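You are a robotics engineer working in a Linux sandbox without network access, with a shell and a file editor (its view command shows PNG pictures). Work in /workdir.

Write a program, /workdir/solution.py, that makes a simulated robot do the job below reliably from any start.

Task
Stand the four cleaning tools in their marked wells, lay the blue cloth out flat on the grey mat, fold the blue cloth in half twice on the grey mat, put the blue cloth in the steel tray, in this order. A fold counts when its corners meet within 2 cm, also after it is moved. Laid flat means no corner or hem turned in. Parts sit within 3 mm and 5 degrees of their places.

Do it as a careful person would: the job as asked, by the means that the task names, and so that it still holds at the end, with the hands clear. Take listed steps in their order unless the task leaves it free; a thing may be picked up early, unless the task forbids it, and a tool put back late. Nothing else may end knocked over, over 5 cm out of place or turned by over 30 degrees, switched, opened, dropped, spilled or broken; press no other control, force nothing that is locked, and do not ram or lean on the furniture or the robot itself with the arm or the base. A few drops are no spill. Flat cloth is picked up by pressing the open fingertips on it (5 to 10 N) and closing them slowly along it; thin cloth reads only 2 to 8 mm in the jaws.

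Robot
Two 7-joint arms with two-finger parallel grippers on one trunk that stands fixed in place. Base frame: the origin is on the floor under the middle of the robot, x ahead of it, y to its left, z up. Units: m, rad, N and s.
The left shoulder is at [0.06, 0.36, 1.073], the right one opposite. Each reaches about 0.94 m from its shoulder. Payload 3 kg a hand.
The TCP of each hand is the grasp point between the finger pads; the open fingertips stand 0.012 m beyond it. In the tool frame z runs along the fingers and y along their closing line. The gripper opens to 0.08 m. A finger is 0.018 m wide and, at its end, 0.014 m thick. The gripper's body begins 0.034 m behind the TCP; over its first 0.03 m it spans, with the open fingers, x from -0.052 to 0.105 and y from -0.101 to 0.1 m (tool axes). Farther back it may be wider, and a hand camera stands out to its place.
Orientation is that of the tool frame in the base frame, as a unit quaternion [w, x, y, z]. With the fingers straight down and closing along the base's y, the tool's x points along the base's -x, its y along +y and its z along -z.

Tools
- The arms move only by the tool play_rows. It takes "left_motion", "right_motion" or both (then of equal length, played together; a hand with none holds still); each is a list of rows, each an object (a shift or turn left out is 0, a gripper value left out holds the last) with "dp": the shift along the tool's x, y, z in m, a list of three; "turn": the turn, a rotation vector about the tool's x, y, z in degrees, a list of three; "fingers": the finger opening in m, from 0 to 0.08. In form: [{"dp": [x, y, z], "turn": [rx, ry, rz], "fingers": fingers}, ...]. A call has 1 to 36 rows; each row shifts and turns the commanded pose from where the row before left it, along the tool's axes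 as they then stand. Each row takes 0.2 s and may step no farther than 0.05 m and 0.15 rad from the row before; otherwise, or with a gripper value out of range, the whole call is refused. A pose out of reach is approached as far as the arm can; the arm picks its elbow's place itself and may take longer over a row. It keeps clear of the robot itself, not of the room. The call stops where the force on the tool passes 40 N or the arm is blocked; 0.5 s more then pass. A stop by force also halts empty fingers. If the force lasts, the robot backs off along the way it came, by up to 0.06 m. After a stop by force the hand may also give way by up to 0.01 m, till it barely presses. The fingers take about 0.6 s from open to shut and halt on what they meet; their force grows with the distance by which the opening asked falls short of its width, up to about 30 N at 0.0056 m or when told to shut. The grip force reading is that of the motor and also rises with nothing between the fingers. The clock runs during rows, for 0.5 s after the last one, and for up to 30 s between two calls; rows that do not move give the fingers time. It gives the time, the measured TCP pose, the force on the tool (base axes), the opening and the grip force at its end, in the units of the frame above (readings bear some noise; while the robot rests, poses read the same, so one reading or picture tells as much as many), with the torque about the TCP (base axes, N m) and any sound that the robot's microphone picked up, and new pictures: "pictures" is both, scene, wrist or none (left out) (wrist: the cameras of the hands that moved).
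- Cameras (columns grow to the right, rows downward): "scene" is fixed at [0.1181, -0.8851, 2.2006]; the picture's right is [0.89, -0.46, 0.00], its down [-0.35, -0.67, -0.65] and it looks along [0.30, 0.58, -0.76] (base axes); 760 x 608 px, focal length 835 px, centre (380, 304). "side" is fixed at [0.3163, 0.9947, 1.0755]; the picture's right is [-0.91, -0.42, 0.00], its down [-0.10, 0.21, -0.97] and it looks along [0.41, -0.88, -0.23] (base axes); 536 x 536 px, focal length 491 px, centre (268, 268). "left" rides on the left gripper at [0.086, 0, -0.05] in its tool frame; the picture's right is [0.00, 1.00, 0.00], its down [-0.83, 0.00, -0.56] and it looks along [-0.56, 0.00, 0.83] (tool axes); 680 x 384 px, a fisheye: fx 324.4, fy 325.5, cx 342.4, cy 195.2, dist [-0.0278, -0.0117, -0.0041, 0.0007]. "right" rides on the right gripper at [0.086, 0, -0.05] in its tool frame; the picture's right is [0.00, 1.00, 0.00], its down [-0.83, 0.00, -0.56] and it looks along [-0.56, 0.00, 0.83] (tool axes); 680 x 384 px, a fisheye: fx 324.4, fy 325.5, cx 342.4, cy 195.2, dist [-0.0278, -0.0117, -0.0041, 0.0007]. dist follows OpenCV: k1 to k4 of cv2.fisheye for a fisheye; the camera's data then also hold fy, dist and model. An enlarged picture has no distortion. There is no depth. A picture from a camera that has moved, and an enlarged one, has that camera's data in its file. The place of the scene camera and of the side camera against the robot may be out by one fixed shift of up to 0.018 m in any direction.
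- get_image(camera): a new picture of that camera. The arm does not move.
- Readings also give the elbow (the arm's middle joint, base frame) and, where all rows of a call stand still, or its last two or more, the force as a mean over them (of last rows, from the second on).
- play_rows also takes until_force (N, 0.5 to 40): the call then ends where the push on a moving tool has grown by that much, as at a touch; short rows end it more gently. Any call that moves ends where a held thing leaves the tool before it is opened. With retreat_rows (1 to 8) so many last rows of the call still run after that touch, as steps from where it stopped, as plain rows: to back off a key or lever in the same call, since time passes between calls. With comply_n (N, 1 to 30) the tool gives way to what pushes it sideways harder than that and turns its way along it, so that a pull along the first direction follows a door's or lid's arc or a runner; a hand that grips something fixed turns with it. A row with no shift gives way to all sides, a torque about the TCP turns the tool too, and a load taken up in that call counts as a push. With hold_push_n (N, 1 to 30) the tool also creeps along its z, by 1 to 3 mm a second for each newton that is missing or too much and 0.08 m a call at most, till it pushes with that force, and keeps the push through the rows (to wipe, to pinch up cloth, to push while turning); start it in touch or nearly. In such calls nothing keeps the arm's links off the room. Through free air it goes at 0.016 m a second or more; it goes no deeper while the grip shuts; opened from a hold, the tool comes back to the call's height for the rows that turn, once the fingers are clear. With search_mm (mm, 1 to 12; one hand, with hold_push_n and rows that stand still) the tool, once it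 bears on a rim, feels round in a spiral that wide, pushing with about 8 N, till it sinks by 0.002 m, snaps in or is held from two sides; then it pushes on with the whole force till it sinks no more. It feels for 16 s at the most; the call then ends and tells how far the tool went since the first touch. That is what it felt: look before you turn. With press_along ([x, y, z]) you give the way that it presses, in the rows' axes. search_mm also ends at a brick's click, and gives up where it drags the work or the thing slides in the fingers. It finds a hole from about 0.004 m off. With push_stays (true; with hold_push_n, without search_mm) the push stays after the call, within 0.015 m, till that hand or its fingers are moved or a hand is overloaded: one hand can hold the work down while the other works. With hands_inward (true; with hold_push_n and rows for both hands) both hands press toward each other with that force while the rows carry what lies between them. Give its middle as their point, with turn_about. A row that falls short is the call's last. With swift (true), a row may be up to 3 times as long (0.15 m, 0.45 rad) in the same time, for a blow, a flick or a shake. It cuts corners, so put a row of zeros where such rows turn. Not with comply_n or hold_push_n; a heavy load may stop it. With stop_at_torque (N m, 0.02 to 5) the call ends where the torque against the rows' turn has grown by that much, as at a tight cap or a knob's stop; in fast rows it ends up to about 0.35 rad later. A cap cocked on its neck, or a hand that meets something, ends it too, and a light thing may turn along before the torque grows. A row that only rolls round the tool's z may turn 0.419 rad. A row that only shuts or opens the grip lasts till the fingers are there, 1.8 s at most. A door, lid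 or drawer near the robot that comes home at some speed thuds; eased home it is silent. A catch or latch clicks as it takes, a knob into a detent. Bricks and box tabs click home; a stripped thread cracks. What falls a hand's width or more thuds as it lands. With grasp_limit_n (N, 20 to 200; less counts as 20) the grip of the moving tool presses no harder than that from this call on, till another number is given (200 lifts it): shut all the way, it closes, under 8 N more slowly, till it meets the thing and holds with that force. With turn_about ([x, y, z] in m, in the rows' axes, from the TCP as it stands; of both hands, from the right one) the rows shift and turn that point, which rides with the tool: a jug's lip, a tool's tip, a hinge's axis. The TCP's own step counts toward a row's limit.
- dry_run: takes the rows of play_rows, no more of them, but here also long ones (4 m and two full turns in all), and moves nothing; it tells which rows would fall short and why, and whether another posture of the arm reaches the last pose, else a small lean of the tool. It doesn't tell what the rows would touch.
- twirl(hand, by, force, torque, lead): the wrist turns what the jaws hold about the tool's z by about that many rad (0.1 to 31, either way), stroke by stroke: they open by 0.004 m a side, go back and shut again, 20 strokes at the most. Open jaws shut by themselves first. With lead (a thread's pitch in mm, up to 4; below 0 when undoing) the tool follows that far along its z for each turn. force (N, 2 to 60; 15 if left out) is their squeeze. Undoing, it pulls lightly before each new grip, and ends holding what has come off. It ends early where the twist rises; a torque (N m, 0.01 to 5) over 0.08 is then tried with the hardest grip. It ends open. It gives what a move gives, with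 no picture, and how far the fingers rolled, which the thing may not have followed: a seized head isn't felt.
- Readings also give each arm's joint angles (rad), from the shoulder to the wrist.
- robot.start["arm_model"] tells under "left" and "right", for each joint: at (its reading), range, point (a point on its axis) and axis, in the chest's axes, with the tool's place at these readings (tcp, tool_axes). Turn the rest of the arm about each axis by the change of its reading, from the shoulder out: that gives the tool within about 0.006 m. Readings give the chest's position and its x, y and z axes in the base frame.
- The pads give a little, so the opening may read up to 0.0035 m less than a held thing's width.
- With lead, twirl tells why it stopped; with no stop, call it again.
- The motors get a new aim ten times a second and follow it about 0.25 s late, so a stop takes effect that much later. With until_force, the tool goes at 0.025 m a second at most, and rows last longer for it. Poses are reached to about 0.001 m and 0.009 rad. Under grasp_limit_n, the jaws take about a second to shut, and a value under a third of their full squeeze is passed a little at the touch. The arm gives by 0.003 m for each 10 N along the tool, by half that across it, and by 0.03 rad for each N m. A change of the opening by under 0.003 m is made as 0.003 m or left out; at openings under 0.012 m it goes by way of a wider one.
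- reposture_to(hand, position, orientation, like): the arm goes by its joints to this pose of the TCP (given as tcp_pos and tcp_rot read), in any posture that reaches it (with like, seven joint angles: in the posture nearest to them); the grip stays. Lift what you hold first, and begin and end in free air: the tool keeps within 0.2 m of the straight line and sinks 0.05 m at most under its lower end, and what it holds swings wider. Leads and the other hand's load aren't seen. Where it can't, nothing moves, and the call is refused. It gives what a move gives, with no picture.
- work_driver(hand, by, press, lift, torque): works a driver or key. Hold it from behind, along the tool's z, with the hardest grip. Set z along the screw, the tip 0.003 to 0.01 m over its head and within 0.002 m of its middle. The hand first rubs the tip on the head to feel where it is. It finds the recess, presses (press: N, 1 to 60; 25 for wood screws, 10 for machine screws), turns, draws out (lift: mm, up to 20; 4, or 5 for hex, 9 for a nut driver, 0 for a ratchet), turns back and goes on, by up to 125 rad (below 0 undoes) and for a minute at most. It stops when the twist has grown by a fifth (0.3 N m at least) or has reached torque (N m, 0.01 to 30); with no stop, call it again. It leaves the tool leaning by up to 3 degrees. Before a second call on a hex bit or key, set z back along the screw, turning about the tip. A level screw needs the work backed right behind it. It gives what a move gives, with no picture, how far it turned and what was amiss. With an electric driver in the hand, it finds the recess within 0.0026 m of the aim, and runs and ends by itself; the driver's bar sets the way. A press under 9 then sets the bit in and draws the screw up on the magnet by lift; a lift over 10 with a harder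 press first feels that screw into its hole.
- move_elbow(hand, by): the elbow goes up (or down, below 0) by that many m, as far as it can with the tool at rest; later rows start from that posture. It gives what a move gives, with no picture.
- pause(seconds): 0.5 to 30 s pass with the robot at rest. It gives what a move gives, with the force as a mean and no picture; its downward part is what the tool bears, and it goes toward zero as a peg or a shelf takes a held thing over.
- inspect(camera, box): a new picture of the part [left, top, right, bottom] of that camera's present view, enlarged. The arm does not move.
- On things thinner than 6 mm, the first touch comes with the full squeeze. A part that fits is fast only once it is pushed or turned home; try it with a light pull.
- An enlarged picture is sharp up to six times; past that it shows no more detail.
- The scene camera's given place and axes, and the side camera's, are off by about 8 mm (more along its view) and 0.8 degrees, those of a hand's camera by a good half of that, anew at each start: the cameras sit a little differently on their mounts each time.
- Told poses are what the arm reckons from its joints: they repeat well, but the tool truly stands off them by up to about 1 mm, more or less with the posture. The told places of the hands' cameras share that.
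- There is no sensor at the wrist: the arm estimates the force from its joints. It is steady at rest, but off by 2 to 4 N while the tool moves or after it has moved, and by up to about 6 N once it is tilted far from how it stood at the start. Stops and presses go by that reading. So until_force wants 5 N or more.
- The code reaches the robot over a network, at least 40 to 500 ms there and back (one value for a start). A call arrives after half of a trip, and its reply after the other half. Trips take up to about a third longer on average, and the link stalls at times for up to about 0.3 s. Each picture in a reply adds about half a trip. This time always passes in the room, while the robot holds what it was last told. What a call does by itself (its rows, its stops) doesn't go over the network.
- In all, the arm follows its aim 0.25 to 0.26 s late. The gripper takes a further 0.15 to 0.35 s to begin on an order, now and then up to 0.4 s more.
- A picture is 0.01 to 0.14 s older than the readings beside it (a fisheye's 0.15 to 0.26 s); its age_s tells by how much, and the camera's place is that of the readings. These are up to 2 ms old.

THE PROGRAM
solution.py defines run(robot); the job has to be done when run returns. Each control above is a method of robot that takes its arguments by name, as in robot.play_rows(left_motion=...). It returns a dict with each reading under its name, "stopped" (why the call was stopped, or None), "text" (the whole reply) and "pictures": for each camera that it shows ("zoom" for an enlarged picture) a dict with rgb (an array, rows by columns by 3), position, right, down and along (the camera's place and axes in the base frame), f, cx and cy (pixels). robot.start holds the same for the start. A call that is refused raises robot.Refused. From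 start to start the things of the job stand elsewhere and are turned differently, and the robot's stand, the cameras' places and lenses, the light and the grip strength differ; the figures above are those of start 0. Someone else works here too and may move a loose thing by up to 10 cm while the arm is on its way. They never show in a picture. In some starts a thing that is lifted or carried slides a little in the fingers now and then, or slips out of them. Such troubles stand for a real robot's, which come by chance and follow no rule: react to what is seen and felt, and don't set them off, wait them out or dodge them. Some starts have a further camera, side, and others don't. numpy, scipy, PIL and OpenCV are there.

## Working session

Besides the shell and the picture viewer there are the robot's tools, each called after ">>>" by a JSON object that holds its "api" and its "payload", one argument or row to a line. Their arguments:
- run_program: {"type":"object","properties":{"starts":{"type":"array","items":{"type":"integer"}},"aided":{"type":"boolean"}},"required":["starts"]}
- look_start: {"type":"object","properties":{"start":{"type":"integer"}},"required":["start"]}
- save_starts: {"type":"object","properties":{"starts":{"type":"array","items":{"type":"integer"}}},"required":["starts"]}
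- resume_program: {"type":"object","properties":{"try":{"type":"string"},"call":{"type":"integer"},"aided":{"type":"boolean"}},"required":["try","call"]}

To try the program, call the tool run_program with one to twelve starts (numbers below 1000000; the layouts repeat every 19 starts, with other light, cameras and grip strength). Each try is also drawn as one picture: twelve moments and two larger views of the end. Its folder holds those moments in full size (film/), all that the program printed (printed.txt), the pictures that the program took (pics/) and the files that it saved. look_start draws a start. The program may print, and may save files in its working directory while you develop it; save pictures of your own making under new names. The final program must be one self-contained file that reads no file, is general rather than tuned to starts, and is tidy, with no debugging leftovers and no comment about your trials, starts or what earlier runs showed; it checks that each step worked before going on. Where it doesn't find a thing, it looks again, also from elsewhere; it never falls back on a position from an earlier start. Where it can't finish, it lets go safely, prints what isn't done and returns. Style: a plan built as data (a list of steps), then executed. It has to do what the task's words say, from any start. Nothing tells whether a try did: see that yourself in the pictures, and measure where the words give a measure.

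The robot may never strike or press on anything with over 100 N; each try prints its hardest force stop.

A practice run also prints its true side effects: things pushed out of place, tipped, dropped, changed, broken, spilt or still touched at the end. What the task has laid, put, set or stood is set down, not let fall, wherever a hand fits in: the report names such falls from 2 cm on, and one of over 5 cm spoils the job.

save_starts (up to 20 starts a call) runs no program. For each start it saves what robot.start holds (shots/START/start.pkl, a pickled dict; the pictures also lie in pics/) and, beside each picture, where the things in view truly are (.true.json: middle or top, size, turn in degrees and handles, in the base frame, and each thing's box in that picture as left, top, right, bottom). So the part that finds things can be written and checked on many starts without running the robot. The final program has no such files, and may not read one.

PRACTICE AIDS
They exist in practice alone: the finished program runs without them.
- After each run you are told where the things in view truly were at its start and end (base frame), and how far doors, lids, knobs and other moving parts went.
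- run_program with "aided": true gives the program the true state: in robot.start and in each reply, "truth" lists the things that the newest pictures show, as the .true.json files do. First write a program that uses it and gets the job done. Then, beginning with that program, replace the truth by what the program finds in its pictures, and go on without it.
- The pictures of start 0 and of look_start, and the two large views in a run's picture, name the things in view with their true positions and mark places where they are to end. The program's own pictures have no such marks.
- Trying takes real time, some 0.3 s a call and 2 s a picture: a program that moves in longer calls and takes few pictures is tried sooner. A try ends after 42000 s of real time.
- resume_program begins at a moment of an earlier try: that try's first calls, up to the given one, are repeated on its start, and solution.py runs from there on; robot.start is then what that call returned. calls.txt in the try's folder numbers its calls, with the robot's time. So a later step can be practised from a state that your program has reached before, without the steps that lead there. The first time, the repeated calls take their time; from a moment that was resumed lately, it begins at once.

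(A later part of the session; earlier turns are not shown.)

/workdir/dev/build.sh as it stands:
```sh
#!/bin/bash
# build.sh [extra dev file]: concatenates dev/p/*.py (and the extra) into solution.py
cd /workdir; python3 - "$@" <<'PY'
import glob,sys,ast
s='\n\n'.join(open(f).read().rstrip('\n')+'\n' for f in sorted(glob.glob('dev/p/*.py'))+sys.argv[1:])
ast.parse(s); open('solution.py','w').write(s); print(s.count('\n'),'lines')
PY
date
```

View /workdir/dev/o.jpg

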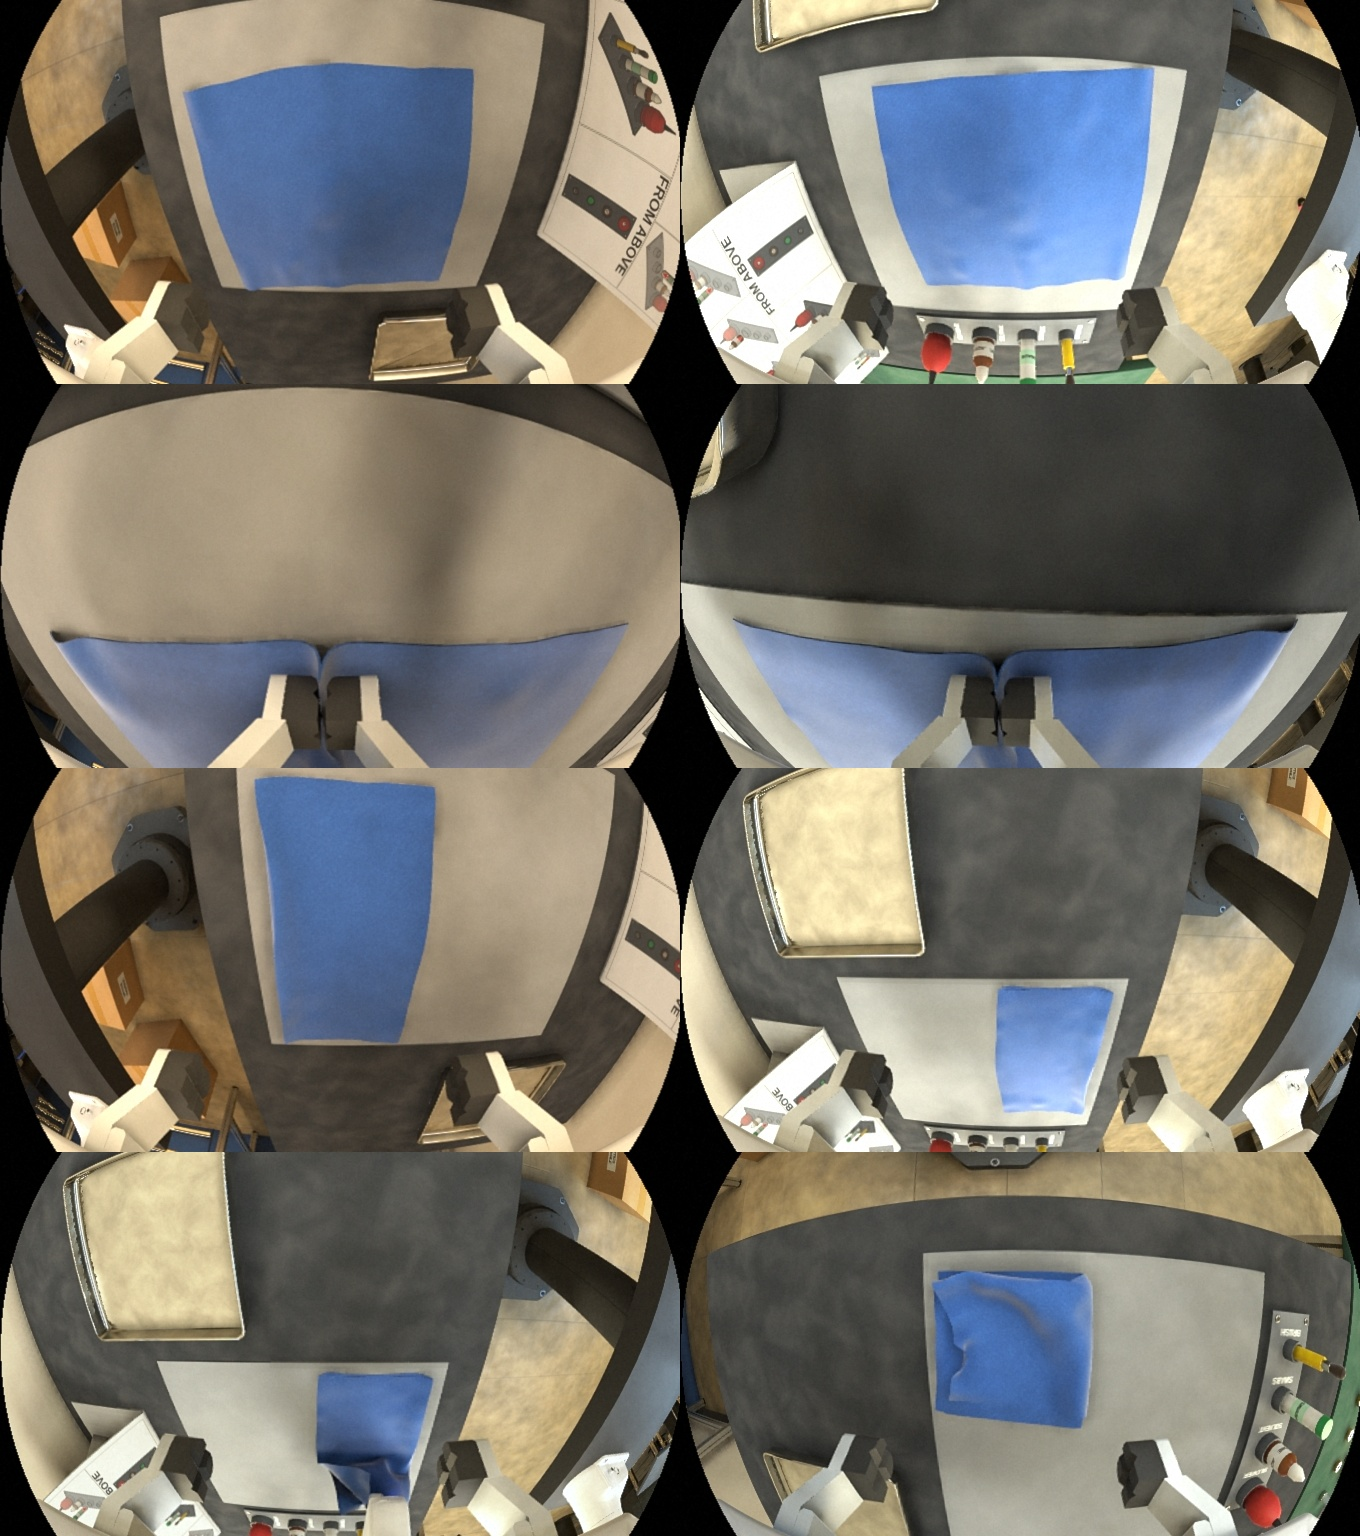

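```bash
cd /workdir; dev/build.sh && python3 dev/smoke.py; dev/build.sh dev/x_log.py dev/x_cloth.py
```

```text
1655 lines
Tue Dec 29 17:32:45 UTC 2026
The job is done.
101 calls 194 s
1769 lines
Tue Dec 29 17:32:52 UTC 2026
```

>>> {"api": "run_program", "payload": {
  "starts": [163,182,100,119,66,67,69,70,71,72,73,74],
  "aided": true
}}

```text
start 163: the program ran to its end; ended at 461 s after 230 calls; force stops 0; side effects: none; picture: runs/065_start163/film.png
truly, at the start (base frame, m): dust blower middle [0.499, 0.408, 0.797], turned 115.0 degrees; dropper bottle middle [0.567, 0.418, 0.785], turned 75.0 degrees; swab tube middle [0.844, 0.401, 0.789], turned -60.0 degrees; lens brush middle [0.719, 0.486, 0.791], turned -106.0 degrees; blue cloth middle [0.551, -0.213, 0.746], its own corners [[0.476, -0.318, 0.741], [0.627, -0.367, 0.741], [0.552, -0.127, 0.746], [0.489, -0.054, 0.743]], 51% lying open; grey mat top [0.668, 0.115, 0.742], turned -90.0 degrees; steel tray top [0.813, -0.21, 0.744], turned -90.0 degrees
truly, at the end (base frame, m): dust blower middle [0.776, 0.345, 0.803], turned 119.0 degrees; dropper bottle middle [0.702, 0.346, 0.791], turned -120.0 degrees; swab tube middle [0.634, 0.345, 0.795], turned -60.0 degrees; lens brush middle [0.572, 0.345, 0.798], turned -16.0 degrees; blue cloth middle [0.811, -0.216, 0.752], its own corners [[0.75, -0.159, 0.745], [0.758, -0.159, 0.745], [0.751, -0.141, 0.745], [0.757, -0.187, 0.778]], 24% lying open; grey mat top [0.668, 0.115, 0.742], turned -90.0 degrees; steel tray top [0.813, -0.21, 0.744], turned -90.0 degrees; thumb nut middle [0.668, 0.648, 0.746], turned 90.0 degrees; steel tray middle [0.813, -0.21, 0.752], turned -90.0 degrees; thumb nut middle [0.738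, 0.648, 0.746], turned 90.0 degrees
Trouble: stopped in row 9 (left hand): the held thing left the tool; the commanded pose is now the measured one
The job is done.
END gap 56.9

start 182: the program ran to its end; ended at 516 s after 215 calls; force stops 0; side effects: none; picture: runs/065_start182/film.png
truly, at the start (base frame, m): dust blower middle [0.499, 0.408, 0.797], turned 115.0 degrees; dropper bottle middle [0.567, 0.418, 0.785], turned 75.0 degrees; swab tube middle [0.844, 0.401, 0.789], turned -60.0 degrees; lens brush middle [0.719, 0.485, 0.791], turned -106.0 degrees; blue cloth middle [0.55, -0.213, 0.746], its own corners [[0.476, -0.319, 0.741], [0.627, -0.367, 0.741], [0.552, -0.128, 0.746], [0.489, -0.054, 0.743]], 51% lying open; grey mat top [0.668, 0.115, 0.742], turned -90.0 degrees; steel tray top [0.813, -0.21, 0.744], turned -90.0 degrees; steel tray middle [0.813, -0.21, 0.752], turned -90.0 degrees; thumb nut middle [0.668, 0.648, 0.746], turned 90.0 degrees
truly, at the end (base frame, m): dust blower middle [0.775, 0.345, 0.803], turned 114.0 degrees; dropper bottle middle [0.703, 0.346, 0.791], turned -120.0 degrees; swab tube middle [0.635, 0.345, 0.795], turned -60.0 degrees; lens brush middle [0.571, 0.345, 0.797], turned -106.0 degrees; blue cloth middle [0.81, -0.213, 0.751], its own corners [[0.746, -0.143, 0.746], [0.748, -0.146, 0.747], [0.747, -0.144, 0.748], [0.748, -0.159, 0.749]], 25% lying open; grey mat top [0.668, 0.115, 0.742], turned -90.0 degrees; steel tray top [0.813, -0.21, 0.744], turned -90.0 degrees; thumb nut middle [0.668, 0.648, 0.746], turned 90.0 degrees; steel tray middle [0.813, -0.21, 0.752], turned -90.0 degrees; thumb nut middle [0.738, 0.648, 0.746], turned 90.0 degrees
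The job is done.
END gap 16.4

start 100: the program ran to its end; ended at 416 s after 219 calls; force stops 0; side effects: none; picture: runs/065_start100/film.png
truly, at the start (base frame, m): dust blower middle [0.397, 0.436, 0.797], turned -87.0 degrees; dropper bottle middle [0.774, 0.473, 0.785], turned 68.0 degrees; swab tube middle [0.562, 0.49, 0.789], turned -58.0 degrees; lens brush middle [0.464, 0.42, 0.791], turned -97.0 degrees; blue cloth middle [0.434, -0.216, 0.746], its own corners [[0.363, -0.328, 0.741], [0.521, -0.365, 0.741], [0.426, -0.135, 0.749], [0.362, -0.062, 0.741]], 51% lying open; grey mat top [0.568, 0.115, 0.742], turned -90.0 degrees; steel tray top [0.713, -0.21, 0.744], turned -90.0 degrees
truly, at the end (base frame, m): dust blower middle [0.675, 0.346, 0.803], turned -87.0 degrees; dropper bottle middle [0.601, 0.345, 0.791], turned 68.0 degrees; swab tube middle [0.534, 0.345, 0.795], turned -58.0 degrees; lens brush middle [0.472, 0.345, 0.797], turned -82.0 degrees; blue cloth middle [0.543, -0.287, 0.749], its own corners [[0.454, -0.275, 0.741], [0.46, -0.275, 0.742], [0.449, -0.272, 0.743], [0.455, -0.279, 0.745]], 26% lying open; grey mat top [0.568, 0.115, 0.742], turned -90.0 degrees; steel tray top [0.713, -0.21, 0.744], turned -90.0 degrees; steel tray middle [0.713, -0.21, 0.752], turned -90.0 degrees; thumb nut middle [0.568, 0.648, 0.746], turned 90.0 degrees; thumb nut middle [0.638, 0.648, 0.746], turned 90.0 degrees
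Trouble: a pose is out of reach
Trouble: a pose is out of reach
Trouble: a pose is out of reach
Trouble: a pose is out of reach
Trouble: a pose is out of reach
Trouble: a pose is out of reach
Trouble: a pose is out of reach
Trouble: a pose is out of reach
Trouble: a pose is out of reach
Trouble: a pose is out of reach
Trouble: a pose is out of reach
Trouble: a pose is out of reach
Trouble: a pose is out of reach
Not done: lay the cloth out flat on the mat
Not done: fold the cloth in half
Not done: fold the cloth in half again
Not done: press the corners together
Not done: slide the cloth to the bench's edge
Not done: put the cloth in the tray
Not done: settle the folded cloth in the tray
Not done: take the hands away
END gap 11.4

start 119: the program ran to its end; ended at 484 s after 217 calls; force stops 0; side effects: none; picture: runs/065_start119/film.png
truly, at the start (base frame, m): dust blower middle [0.397, 0.436, 0.797], turned -87.0 degrees; dropper bottle middle [0.774, 0.473, 0.785], turned 68.0 degrees; swab tube middle [0.562, 0.49, 0.789], turned -58.0 degrees; lens brush middle [0.464, 0.42, 0.791], turned -97.0 degrees; blue cloth middle [0.434, -0.216, 0.746], its own corners [[0.363, -0.328, 0.741], [0.521, -0.365, 0.741], [0.426, -0.135, 0.749], [0.362, -0.062, 0.741]], 51% lying open; grey mat top [0.568, 0.115, 0.742], turned -90.0 degrees; steel tray top [0.713, -0.21, 0.744], turned -90.0 degrees; steel tray middle [0.713, -0.21, 0.752], turned -90.0 degrees; thumb nut middle [0.568, 0.648, 0.746], turned 90.0 degrees; thumb nut middle [0.638, 0.648, 0.746], turned 90.0 degrees; leaflet middle [0.918, 0.24, 0.873], turned -92.0 degrees; thumb nut middle [0.708, 0.648, 0.746], turned 90.0 degrees; glass trap chamber middle [0.783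, 0.648, 0.775], turned -90.0 degrees
truly, at the end (base frame, m): dust blower middle [0.675, 0.346, 0.803], turned -87.0 degrees; dropper bottle middle [0.602, 0.345, 0.791], turned 72.0 degrees; swab tube middle [0.534, 0.344, 0.795], turned -57.0 degrees; lens brush middle [0.472, 0.345, 0.798], turned -82.0 degrees; blue cloth middle [0.705, -0.219, 0.749], its own corners [[0.647, -0.147, 0.746], [0.651, -0.151, 0.746], [0.647, -0.145, 0.747], [0.645, -0.154, 0.749]], 26% lying open; grey mat top [0.568, 0.115, 0.742], turned -90.0 degrees; steel tray top [0.713, -0.21, 0.744], turned -90.0 degrees; thumb nut middle [0.568, 0.648, 0.746], turned 90.0 degrees; steel tray middle [0.713, -0.21, 0.752], turned -90.0 degrees; thumb nut middle [0.638, 0.648, 0.746], turned 90.0 degrees
The job is done.
END gap 9.4

start 66: the program ran to its end; ended at 395 s after 196 calls; force stops 0; side effects: none; picture: runs/065_start66/film.png
truly, at the start (base frame, m): dust blower middle [0.56, 0.563, 0.797], turned -99.0 degrees; dropper bottle middle [0.784, 0.498, 0.785], turned -113.0 degrees; swab tube middle [0.839, 0.432, 0.789], turned -56.0 degrees; lens brush middle [0.601, 0.491, 0.791], turned -64.0 degrees; blue cloth middle [0.548, -0.184, 0.746], its own corners [[0.459, -0.277, 0.741], [0.601, -0.348, 0.741], [0.558, -0.103, 0.749], [0.511, -0.018, 0.741]], 51% lying open; grey mat top [0.668, 0.165, 0.742], turned -90.0 degrees; steel tray top [0.813, -0.16, 0.744], turned -90.0 degrees; steel tray middle [0.813, -0.16, 0.752], turned -90.0 degrees; thumb nut middle [0.668, 0.698, 0.746], turned 90.0 degrees
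truly, at the end (base frame, m): dust blower middle [0.775, 0.395, 0.803], turned -100.0 degrees; dropper bottle middle [0.702, 0.395, 0.791], turned -113.0 degrees; swab tube middle [0.634, 0.396, 0.795], turned -56.0 degrees; lens brush middle [0.572, 0.395, 0.798], turned -18.0 degrees; blue cloth middle [0.81, -0.165, 0.752], its own corners [[0.743, -0.099, 0.746], [0.749, -0.102, 0.746], [0.751, -0.096, 0.747], [0.747, -0.109, 0.748]], 25% lying open; grey mat top [0.668, 0.165, 0.742], turned -90.0 degrees; steel tray top [0.813, -0.16, 0.744], turned -90.0 degrees; thumb nut middle [0.668, 0.698, 0.746], turned 90.0 degrees; steel tray middle [0.813, -0.16, 0.752], turned -90.0 degrees; thumb nut middle [0.738, 0.698, 0.746], turned 90.0 degrees
The job is done.
END gap 13.6

start 67: the program ran to its end; ended at 414 s after 199 calls; force stops 0; side effects: none; picture: runs/065_start67/film.png
truly, at the start (base frame, m): dust blower middle [0.597, 0.4, 0.797], turned 75.0 degrees; dropper bottle middle [0.857, 0.387, 0.785], turned -101.0 degrees; swab tube middle [0.799, 0.416, 0.789], turned -81.0 degrees; lens brush middle [0.753, 0.367, 0.791], turned -70.0 degrees; blue cloth middle [0.597, -0.276, 0.746], its own corners [[0.547, -0.396, 0.741], [0.706, -0.41, 0.741], [0.577, -0.198, 0.75], [0.503, -0.135, 0.741]], 51% lying open; grey mat top [0.718, 0.065, 0.742], turned -90.0 degrees; steel tray top [0.863, -0.26, 0.744], turned -90.0 degrees; steel tray middle [0.863, -0.26, 0.752], turned -90.0 degrees; thumb nut middle [0.718, 0.598, 0.746], turned 90.0 degrees
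truly, at the end (base frame, m): dust blower middle [0.825, 0.295, 0.803], turned 74.0 degrees; dropper bottle middle [0.752, 0.295, 0.791], turned 49.0 degrees; swab tube middle [0.684, 0.295, 0.795], turned -64.0 degrees; lens brush middle [0.622, 0.295, 0.798], turned 20.0 degrees; blue cloth middle [0.858, -0.265, 0.752], its own corners [[0.799, -0.195, 0.745], [0.803, -0.196, 0.746], [0.799, -0.192, 0.747], [0.8, -0.206, 0.748]], 24% lying open; grey mat top [0.718, 0.065, 0.742], turned -90.0 degrees; steel tray top [0.863, -0.26, 0.744], turned -90.0 degrees; thumb nut middle [0.718, 0.598, 0.746], turned 90.0 degrees; steel tray middle [0.863, -0.26, 0.752], turned -90.0 degrees; thumb nut middle [0.788, 0.598, 0.746], turned 90.0 degrees
The job is done.
END gap 14.1

start 69: the program ran to its end; ended at 398 s after 193 calls; force stops 0; side effects: none; picture: runs/065_start69/film.png
truly, at the start (base frame, m): dust blower middle [0.453, 0.434, 0.797], turned -16.0 degrees; dropper bottle middle [0.854, 0.445, 0.785], turned -27.0 degrees; swab tube middle [0.583, 0.458, 0.789], turned -114.0 degrees; lens brush middle [0.531, 0.45, 0.791], turned -123.0 degrees; blue cloth middle [0.454, -0.252, 0.746], its own corners [[0.364, -0.344, 0.741], [0.505, -0.417, 0.741], [0.465, -0.172, 0.749], [0.418, -0.086, 0.741]], 51% lying open; grey mat top [0.568, 0.115, 0.742], turned -90.0 degrees; steel tray top [0.713, -0.21, 0.744], turned -90.0 degrees; thumb nut middle [0.568, 0.648, 0.746], turned 90.0 degrees; thumb nut middle [0.638, 0.648, 0.746], turned 90.0 degrees
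truly, at the end (base frame, m): dust blower middle [0.675, 0.345, 0.803], turned -16.0 degrees; dropper bottle middle [0.602, 0.345, 0.791], turned -13.0 degrees; swab tube middle [0.534, 0.346, 0.795], turned -114.0 degrees; lens brush middle [0.471, 0.345, 0.798], turned -63.0 degrees; blue cloth middle [0.71, -0.216, 0.75], its own corners [[0.645, -0.154, 0.745], [0.647, -0.157, 0.746], [0.645, -0.146, 0.745], [0.645, -0.156, 0.748]], 25% lying open; grey mat top [0.568, 0.115, 0.742], turned -90.0 degrees; steel tray top [0.713, -0.21, 0.744], turned -90.0 degrees; thumb nut middle [0.568, 0.648, 0.746], turned 90.0 degrees; steel tray middle [0.713, -0.21, 0.752], turned -90.0 degrees; thumb nut middle [0.638, 0.648, 0.746], turned 90.0 degrees
The job is done.
END gap 11.2

start 70: the program ran to its end; ended at 391 s after 192 calls; force stops 0; side effects: none; picture: runs/065_start70/film.png
truly, at the start (base frame, m): dust blower middle [0.578, 0.412, 0.797], turned -40.0 degrees; dropper bottle middle [0.818, 0.451, 0.785], turned 51.0 degrees; swab tube middle [0.785, 0.386, 0.789], turned -88.0 degrees; lens brush middle [0.65, 0.427, 0.791], turned -62.0 degrees; blue cloth middle [0.589, -0.294, 0.746], its own corners [[0.517, -0.403, 0.741], [0.671, -0.445, 0.741], [0.582, -0.214, 0.75], [0.522, -0.138, 0.741]], 52% lying open; grey mat top [0.718, 0.065, 0.742], turned -90.0 degrees; steel tray top [0.863, -0.26, 0.744], turned -90.0 degrees
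truly, at the end (base frame, m): dust blower middle [0.825, 0.295, 0.803], turned -39.0 degrees; dropper bottle middle [0.752, 0.295, 0.791], turned 51.0 degrees; swab tube middle [0.685, 0.295, 0.795], turned -88.0 degrees; lens brush middle [0.622, 0.296, 0.798], turned -62.0 degrees; blue cloth middle [0.859, -0.263, 0.749], its own corners [[0.796, -0.198, 0.745], [0.8, -0.202, 0.746], [0.796, -0.192, 0.746], [0.797, -0.202, 0.748]], 26% lying open; grey mat top [0.718, 0.065, 0.742], turned -90.0 degrees; steel tray top [0.863, -0.26, 0.744], turned -90.0 degrees; thumb nut middle [0.718, 0.598, 0.746], turned 90.0 degrees; steel tray middle [0.863, -0.26, 0.752], turned -90.0 degrees; thumb nut middle [0.788, 0.598, 0.746], turned 90.0 degrees
The job is done.
END gap 10.8

start 71: the program ran to its end; ended at 411 s after 198 calls; force stops 0; side effects: none; picture: runs/065_start71/film.png
truly, at the start (base frame, m): dust blower middle [0.789, 0.495, 0.797], turned -8.0 degrees; dropper bottle middle [0.702, 0.55, 0.785], turned 155.0 degrees; swab tube middle [0.646, 0.509, 0.789], turned -107.0 degrees; lens brush middle [0.524, 0.487, 0.791], turned -70.0 degrees; blue cloth middle [0.539, -0.182, 0.746], its own corners [[0.468, -0.293, 0.741], [0.624, -0.332, 0.741], [0.533, -0.1, 0.749], [0.469, -0.028, 0.741]], 51% lying open; grey mat top [0.618, 0.165, 0.742], turned -90.0 degrees; steel tray top [0.763, -0.16, 0.744], turned -90.0 degrees; steel tray middle [0.763, -0.16, 0.752], turned -90.0 degrees
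truly, at the end (base frame, m): dust blower middle [0.725, 0.395, 0.803], turned -7.0 degrees; dropper bottle middle [0.652, 0.396, 0.791], turned 155.0 degrees; swab tube middle [0.584, 0.395, 0.795], turned -107.0 degrees; lens brush middle [0.522, 0.395, 0.797], turned -40.0 degrees; blue cloth middle [0.764, -0.158, 0.752], its own corners [[0.702, -0.093, 0.745], [0.702, -0.095, 0.746], [0.698, -0.093, 0.746], [0.7, -0.106, 0.748]], 25% lying open; grey mat top [0.618, 0.165, 0.742], turned -90.0 degrees; steel tray top [0.763, -0.16, 0.744], turned -90.0 degrees; thumb nut middle [0.618, 0.698, 0.746], turned 90.0 degrees; steel tray middle [0.763, -0.16, 0.752], turned -90.0 degrees; thumb nut middle [0.688, 0.698, 0.746], turned 90.0 degrees
The job is done.
END gap 13.5

start 72: the program ran to its end; ended at 422 s after 192 calls; force stops 0; side effects: none; picture: runs/065_start72/film.png
truly, at the start (base frame, m): dust blower middle [0.574, 0.466, 0.797], turned -130.0 degrees; dropper bottle middle [0.662, 0.485, 0.785], turned -38.0 degrees; swab tube middle [0.71, 0.428, 0.789], turned -74.0 degrees; lens brush middle [0.731, 0.468, 0.791], turned -92.0 degrees; blue cloth middle [0.546, -0.241, 0.746], its own corners [[0.464, -0.341, 0.741], [0.613, -0.4, 0.741], [0.55, -0.159, 0.749], [0.495, -0.079, 0.741]], 51% lying open; grey mat top [0.668, 0.115, 0.742], turned -90.0 degrees; steel tray top [0.813, -0.21, 0.744], turned -90.0 degrees; steel tray middle [0.813, -0.21, 0.752], turned -90.0 degrees
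truly, at the end (base frame, m): dust blower middle [0.775, 0.345, 0.803], turned -129.0 degrees; dropper bottle middle [0.702, 0.345, 0.791], turned 98.0 degrees; swab tube middle [0.634, 0.344, 0.795], turned -74.0 degrees; lens brush middle [0.572, 0.345, 0.798], turned -77.0 degrees; blue cloth middle [0.809, -0.212, 0.752], its own corners [[0.745, -0.149, 0.754], [0.748, -0.149, 0.754], [0.744, -0.146, 0.757], [0.746, -0.159, 0.754]], 24% lying open; grey mat top [0.668, 0.115, 0.742], turned -90.0 degrees; steel tray top [0.813, -0.21, 0.744], turned -90.0 degrees; thumb nut middle [0.668, 0.648, 0.746], turned 90.0 degrees; steel tray middle [0.813, -0.21, 0.752], turned -90.0 degrees; thumb nut middle [0.738, 0.648, 0.746], turned 90.0 degrees
The job is done.
END gap 13.5

start 73: the program ran to its end; ended at 378 s after 182 calls; force stops 0; side effects: none; picture: runs/065_start73/film.png
truly, at the start (base frame, m): dust blower middle [0.798, 0.401, 0.797], turned -98.0 degrees; dropper bottle middle [0.575, 0.422, 0.785], turned -39.0 degrees; swab tube middle [0.715, 0.407, 0.789], turned -115.0 degrees; lens brush middle [0.655, 0.399, 0.791], turned -92.0 degrees; blue cloth middle [0.564, -0.316, 0.746], its own corners [[0.494, -0.427, 0.741], [0.649, -0.465, 0.741], [0.557, -0.234, 0.748], [0.493, -0.161, 0.741]], 51% lying open; grey mat top [0.668, 0.065, 0.742], turned -90.0 degrees; steel tray top [0.813, -0.26, 0.744], turned -90.0 degrees; steel tray middle [0.813, -0.26, 0.752], turned -90.0 degrees
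truly, at the end (base frame, m): dust blower middle [0.776, 0.295, 0.803], turned -98.0 degrees; dropper bottle middle [0.703, 0.295, 0.791], turned -38.0 degrees; swab tube middle [0.634, 0.295, 0.795], turned -101.0 degrees; lens brush middle [0.572, 0.295, 0.798], turned -17.0 degrees; blue cloth middle [0.648, 0.077, 0.743], its own corners [[0.526, -0.072, 0.743], [0.785, -0.056, 0.743], [0.776, 0.218, 0.743], [0.535, 0.184, 0.743]], 98% lying open; grey mat top [0.668, 0.065, 0.742], turned -90.0 degrees; steel tray top [0.813, -0.26, 0.744], turned -90.0 degrees; steel tray middle [0.813, -0.26, 0.752], turned -90.0 degrees; leaflet middle [1.01, 0.239, 0.873], turned -92.0 degrees
Trouble: a corner or hem of the cloth is turned in
Trouble: a corner or hem of the cloth is turned in
Trouble: there is no room for the hands on the cloth
Trouble: there is no room for the hands on the cloth
Not done: lay the cloth out flat on the mat
Not done: fold the cloth in half
Not done: fold the cloth in half again
Not done: press the corners together
Not done: slide the cloth to the bench's edge
Not done: put the cloth in the tray
Not done: settle the folded cloth in the tray
Not done: take the hands away
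END gap 382.9

start 74: the program ran to its end; ended at 413 s after 192 calls; force stops 0; side effects: none; picture: runs/065_start74/film.png
truly, at the start (base frame, m): dust blower middle [0.543, 0.456, 0.797], turned -177.0 degrees; dropper bottle middle [0.867, 0.434, 0.785], turned 131.0 degrees; swab tube middle [0.728, 0.469, 0.789], turned -97.0 degrees; lens brush middle [0.618, 0.47, 0.791], turned -86.0 degrees; blue cloth middle [0.555, -0.252, 0.746], its own corners [[0.478, -0.358, 0.741], [0.631, -0.408, 0.741], [0.553, -0.17, 0.749], [0.495, -0.093, 0.741]], 51% lying open; grey mat top [0.668, 0.115, 0.742], turned -90.0 degrees; steel tray top [0.813, -0.21, 0.744], turned -90.0 degrees; thumb nut middle [0.668, 0.648, 0.746], turned 90.0 degrees; steel tray middle [0.813, -0.21, 0.752], turned -90.0 degrees; thumb nut middle [0.738, 0.648, 0.746], turned 90.0 degrees
truly, at the end (base frame, m): dust blower middle [0.775, 0.346, 0.803], turned -177.0 degrees; dropper bottle middle [0.702, 0.345, 0.791], turned 131.0 degrees; swab tube middle [0.634, 0.345, 0.795], turned -82.0 degrees; lens brush middle [0.573, 0.346, 0.798], turned -41.0 degrees; blue cloth middle [0.811, -0.216, 0.754], its own corners [[0.753, -0.148, 0.745], [0.755, -0.152, 0.746], [0.75, -0.142, 0.746], [0.752, -0.155, 0.748]], 24% lying open; grey mat top [0.668, 0.115, 0.742], turned -90.0 degrees; steel tray top [0.813, -0.21, 0.744], turned -90.0 degrees; thumb nut middle [0.668, 0.648, 0.746], turned 90.0 degrees; steel tray middle [0.813, -0.21, 0.752], turned -90.0 degrees
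The job is done.
END gap 13.3
```

```bash
cd /workdir; grep -h "off_middle" runs/065*/log.txt | awk '{print $4,$6}' | tr '\n' ' '; echo; grep -H "Trouble\|TROUBLE\|STOP" runs/065*/log.txt | grep -v "left the tool" | cut -c1-170; cd dev; python3 fl.py 065
```

```text
(left) 0.0040 (right) 0.0040 (left) 0.0080 (right) 0.0050 (left) 0.0050 (right) 0.0000 (left) 0.0070 (right) 0.0050 (left) 0.0080 (right) 0.0040 (left) 0.0080 (right) 0.0040 (left) 0.0070 (right) 0.0020 (left) 0.0020 (right) 0.0060 (left) 0.0090 (right) 0.0050 (left) 0.0080 (right) 0.0050 (left) 0.0090 (right) 0.0010 
runs/065_start100/log.txt:[51 89s]    STOP stopped in row 10 (left hand): the force on the tool changed by as much as was asked; the commanded pose now l
runs/065_start100/log.txt:[85 143s]    STOP stopped in row 9 (left hand): the force on the tool changed by as much as was asked; the commanded pose now li
runs/065_start100/log.txt:[203 392s] PRINT Trouble: a pose is out of reach
runs/065_start100/log.txt:[206 405s] PRINT Trouble: a pose is out of reach
runs/065_start100/log.txt:[207 406s] PRINT Trouble: a pose is out of reach
runs/065_start100/log.txt:[209 408s] PRINT Trouble: a pose is out of reach
runs/065_start100/log.txt:[211 409s] PRINT Trouble: a pose is out of reach
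runs/065_start100/log.txt:[212 410s] PRINT Trouble: a pose is out of reach
runs/065_start100/log.txt:[213 411s] PRINT Trouble: a pose is out of reach
runs/065_start100/log.txt:[214 412s] PRINT Trouble: a pose is out of reach
runs/065_start100/log.txt:[215 412s] PRINT Trouble: a pose is out of reach
runs/065_start100/log.txt:[216 413s] PRINT Trouble: a pose is out of reach
runs/065_start100/log.txt:[217 414s] PRINT Trouble: a pose is out of reach
runs/065_start100/log.txt:[218 415s] PRINT Trouble: a pose is out of reach
runs/065_start100/log.txt:[219 416s] PRINT Trouble: a pose is out of reach
runs/065_start119/log.txt:[34 71s]    STOP stopped in row 10 (left hand): the force on the tool changed by as much as was asked; the commanded pose now l
runs/065_start119/log.txt:[51 103s]    STOP stopped in row 9 (left hand): the force on the tool changed by as much as was asked; the commanded pose now li
runs/065_start119/log.txt:[68 137s]    STOP stopped in row 6 (left hand): the force on the tool changed by as much as was asked; the commanded pose now li
runs/065_start119/log.txt:[91 176s]    STOP stopped in row 10 (left hand): the force on the tool changed by as much as was asked; the commanded pose now l
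runs/065_start163/log.txt:[34 68s]    STOP stopped in row 9 (left hand): the force on the tool changed by as much as was asked; the commanded pose now li
runs/065_start163/log.txt:[51 96s]    STOP stopped in row 10 (left hand): the force on the tool changed by as much as was asked; the commanded pose now l
runs/065_start163/log.txt:[102 184s]    STOP stopped in row 10 (left hand): the force on the tool changed by as much as was asked; the commanded pose now l
runs/065_start182/log.txt:[68 156s]    STOP stopped in row 6 (left hand): the force on the tool changed by as much as was asked; the commanded pose now li
runs/065_start182/log.txt:[91 200s]    STOP stopped in row 10 (left hand): the force on the tool changed by as much as was asked; the commanded pose now l
runs/065_start66/log.txt:[68 120s]    STOP stopped in row 9 (left hand): the force on the tool changed by as much as was asked; the commanded pose now li
runs/065_start69/log.txt:[68 119s]    STOP stopped in row 10 (left hand): the force on the tool changed by as much as was asked; the commanded pose now l
runs/065_start72/log.txt:[34 72s]    STOP stopped in row 10 (left hand): the force on the tool changed by as much as was asked; the commanded pose now l
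runs/065_start72/log.txt:[68 132s]    STOP stopped in row 10 (left hand): the force on the tool changed by as much as was asked; the commanded pose now l
runs/065_start73/log.txt:[34 64s]    STOP stopped in row 10 (left hand): the force on the tool changed by as much as was asked; the commanded pose now l
runs/065_start73/log.txt:[131 252s] PRINT Trouble: a corner or hem of the cloth is turned in
runs/065_start73/log.txt:[157 313s] PRINT Trouble: a corner or hem of the cloth is turned in
runs/065_start73/log.txt:[177 366s] PRINT Trouble: there is no room for the hands on the cloth
runs/065_start73/log.txt:[182 377s] PRINT Trouble: there is no room for the hands on the cloth
065_start100    269  270 | -264   -4 -269   -5 |    2   -2   -3    0 |    2   -2    5  -12    3   -5 |   -0    3    6    9    1    7 |    4   12 |
065_start119    272  273 | -266   -3 -268   -5 |    3   -3   -4    1 |    3   -2    4   -7    1   -3 |    4   -4    4   -6    6    3 |    3    9 |
065_start163    268  271 | -265   -2 -268   -5 |    0   -2   -2   -2 |    1   -1    1  -19  -48   36 |    8   -0    7  -18    1   28 |   33   57 |
065_start182    268  271 | -264    0 -268   -3 |    0    1   -4    0 |    0    0    0   -5   -6    3 |    2   -3    1   -2   -0   13 |    3   16 |
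065_start66     264  271 | -263    1 -269   -6 |    0    3   -5   -1 |    0    2   -3   -9   -6    1 |    6   -3   -2   -6    2    7 |    2   14 |
065_start67     266  272 | -263    1 -264   -4 |    1    2   -6    1 |    1    2    4   -5   -2    3 |    4   -1    4   -4    3   10 |    3   14 |
065_start69     266  272 | -264   -2 -268   -7 |    0    1   -4   -2 |    1    1    1  -12   -2   -4 |    2   -3    2  -11    2   -1 |    3   11 |
065_start70     267  272 | -264   -2 -269   -7 |   -1   -2   -4    1 |    1   -1    2  -11   -1   -5 |    4   -4    4  -10    3   -0 |    3   11 |
065_start71     266  271 | -265   -0 -268   -5 |   -1    2   -5   -1 |   -1    2    2   -4   -5    5 |   -0   -2    4   -2    2   11 |    3   13 |
065_start72     266  272 | -264   -3 -268   -9 |    1    0   -4   -1 |    2    1    2   -7   -3    2 |    3   -0    4   -3    2   10 |    0   13 |
065_start74     267  271 | -265   -2 -267   -6 |    0    0   -4   -2 |    1    0    4  -10   -1   -2 |    2   -4    5  -10    3    3 |    3   13 |
mean           267.1 271.5 | -264.2 -1.4 -267.8 -5.9 |  0.5  0.2 -4.3 -0.4 |  1.0  0.3  2.1 -8.2 -2.2 -0.5 |  2.7 -2.1  3.2 -4.5  2.4  6.3 |  2.7 12.8 |
sd              2.1  0.9 |  1.0  1.7  1.2  1.6 |  1.2  1.9  0.8  1.1 |  1.1  1.5  2.3  2.9  2.8  3.5 |  1.8  2.1  2.2  5.5  1.5  4.6 |  1.0  1.9 |
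```

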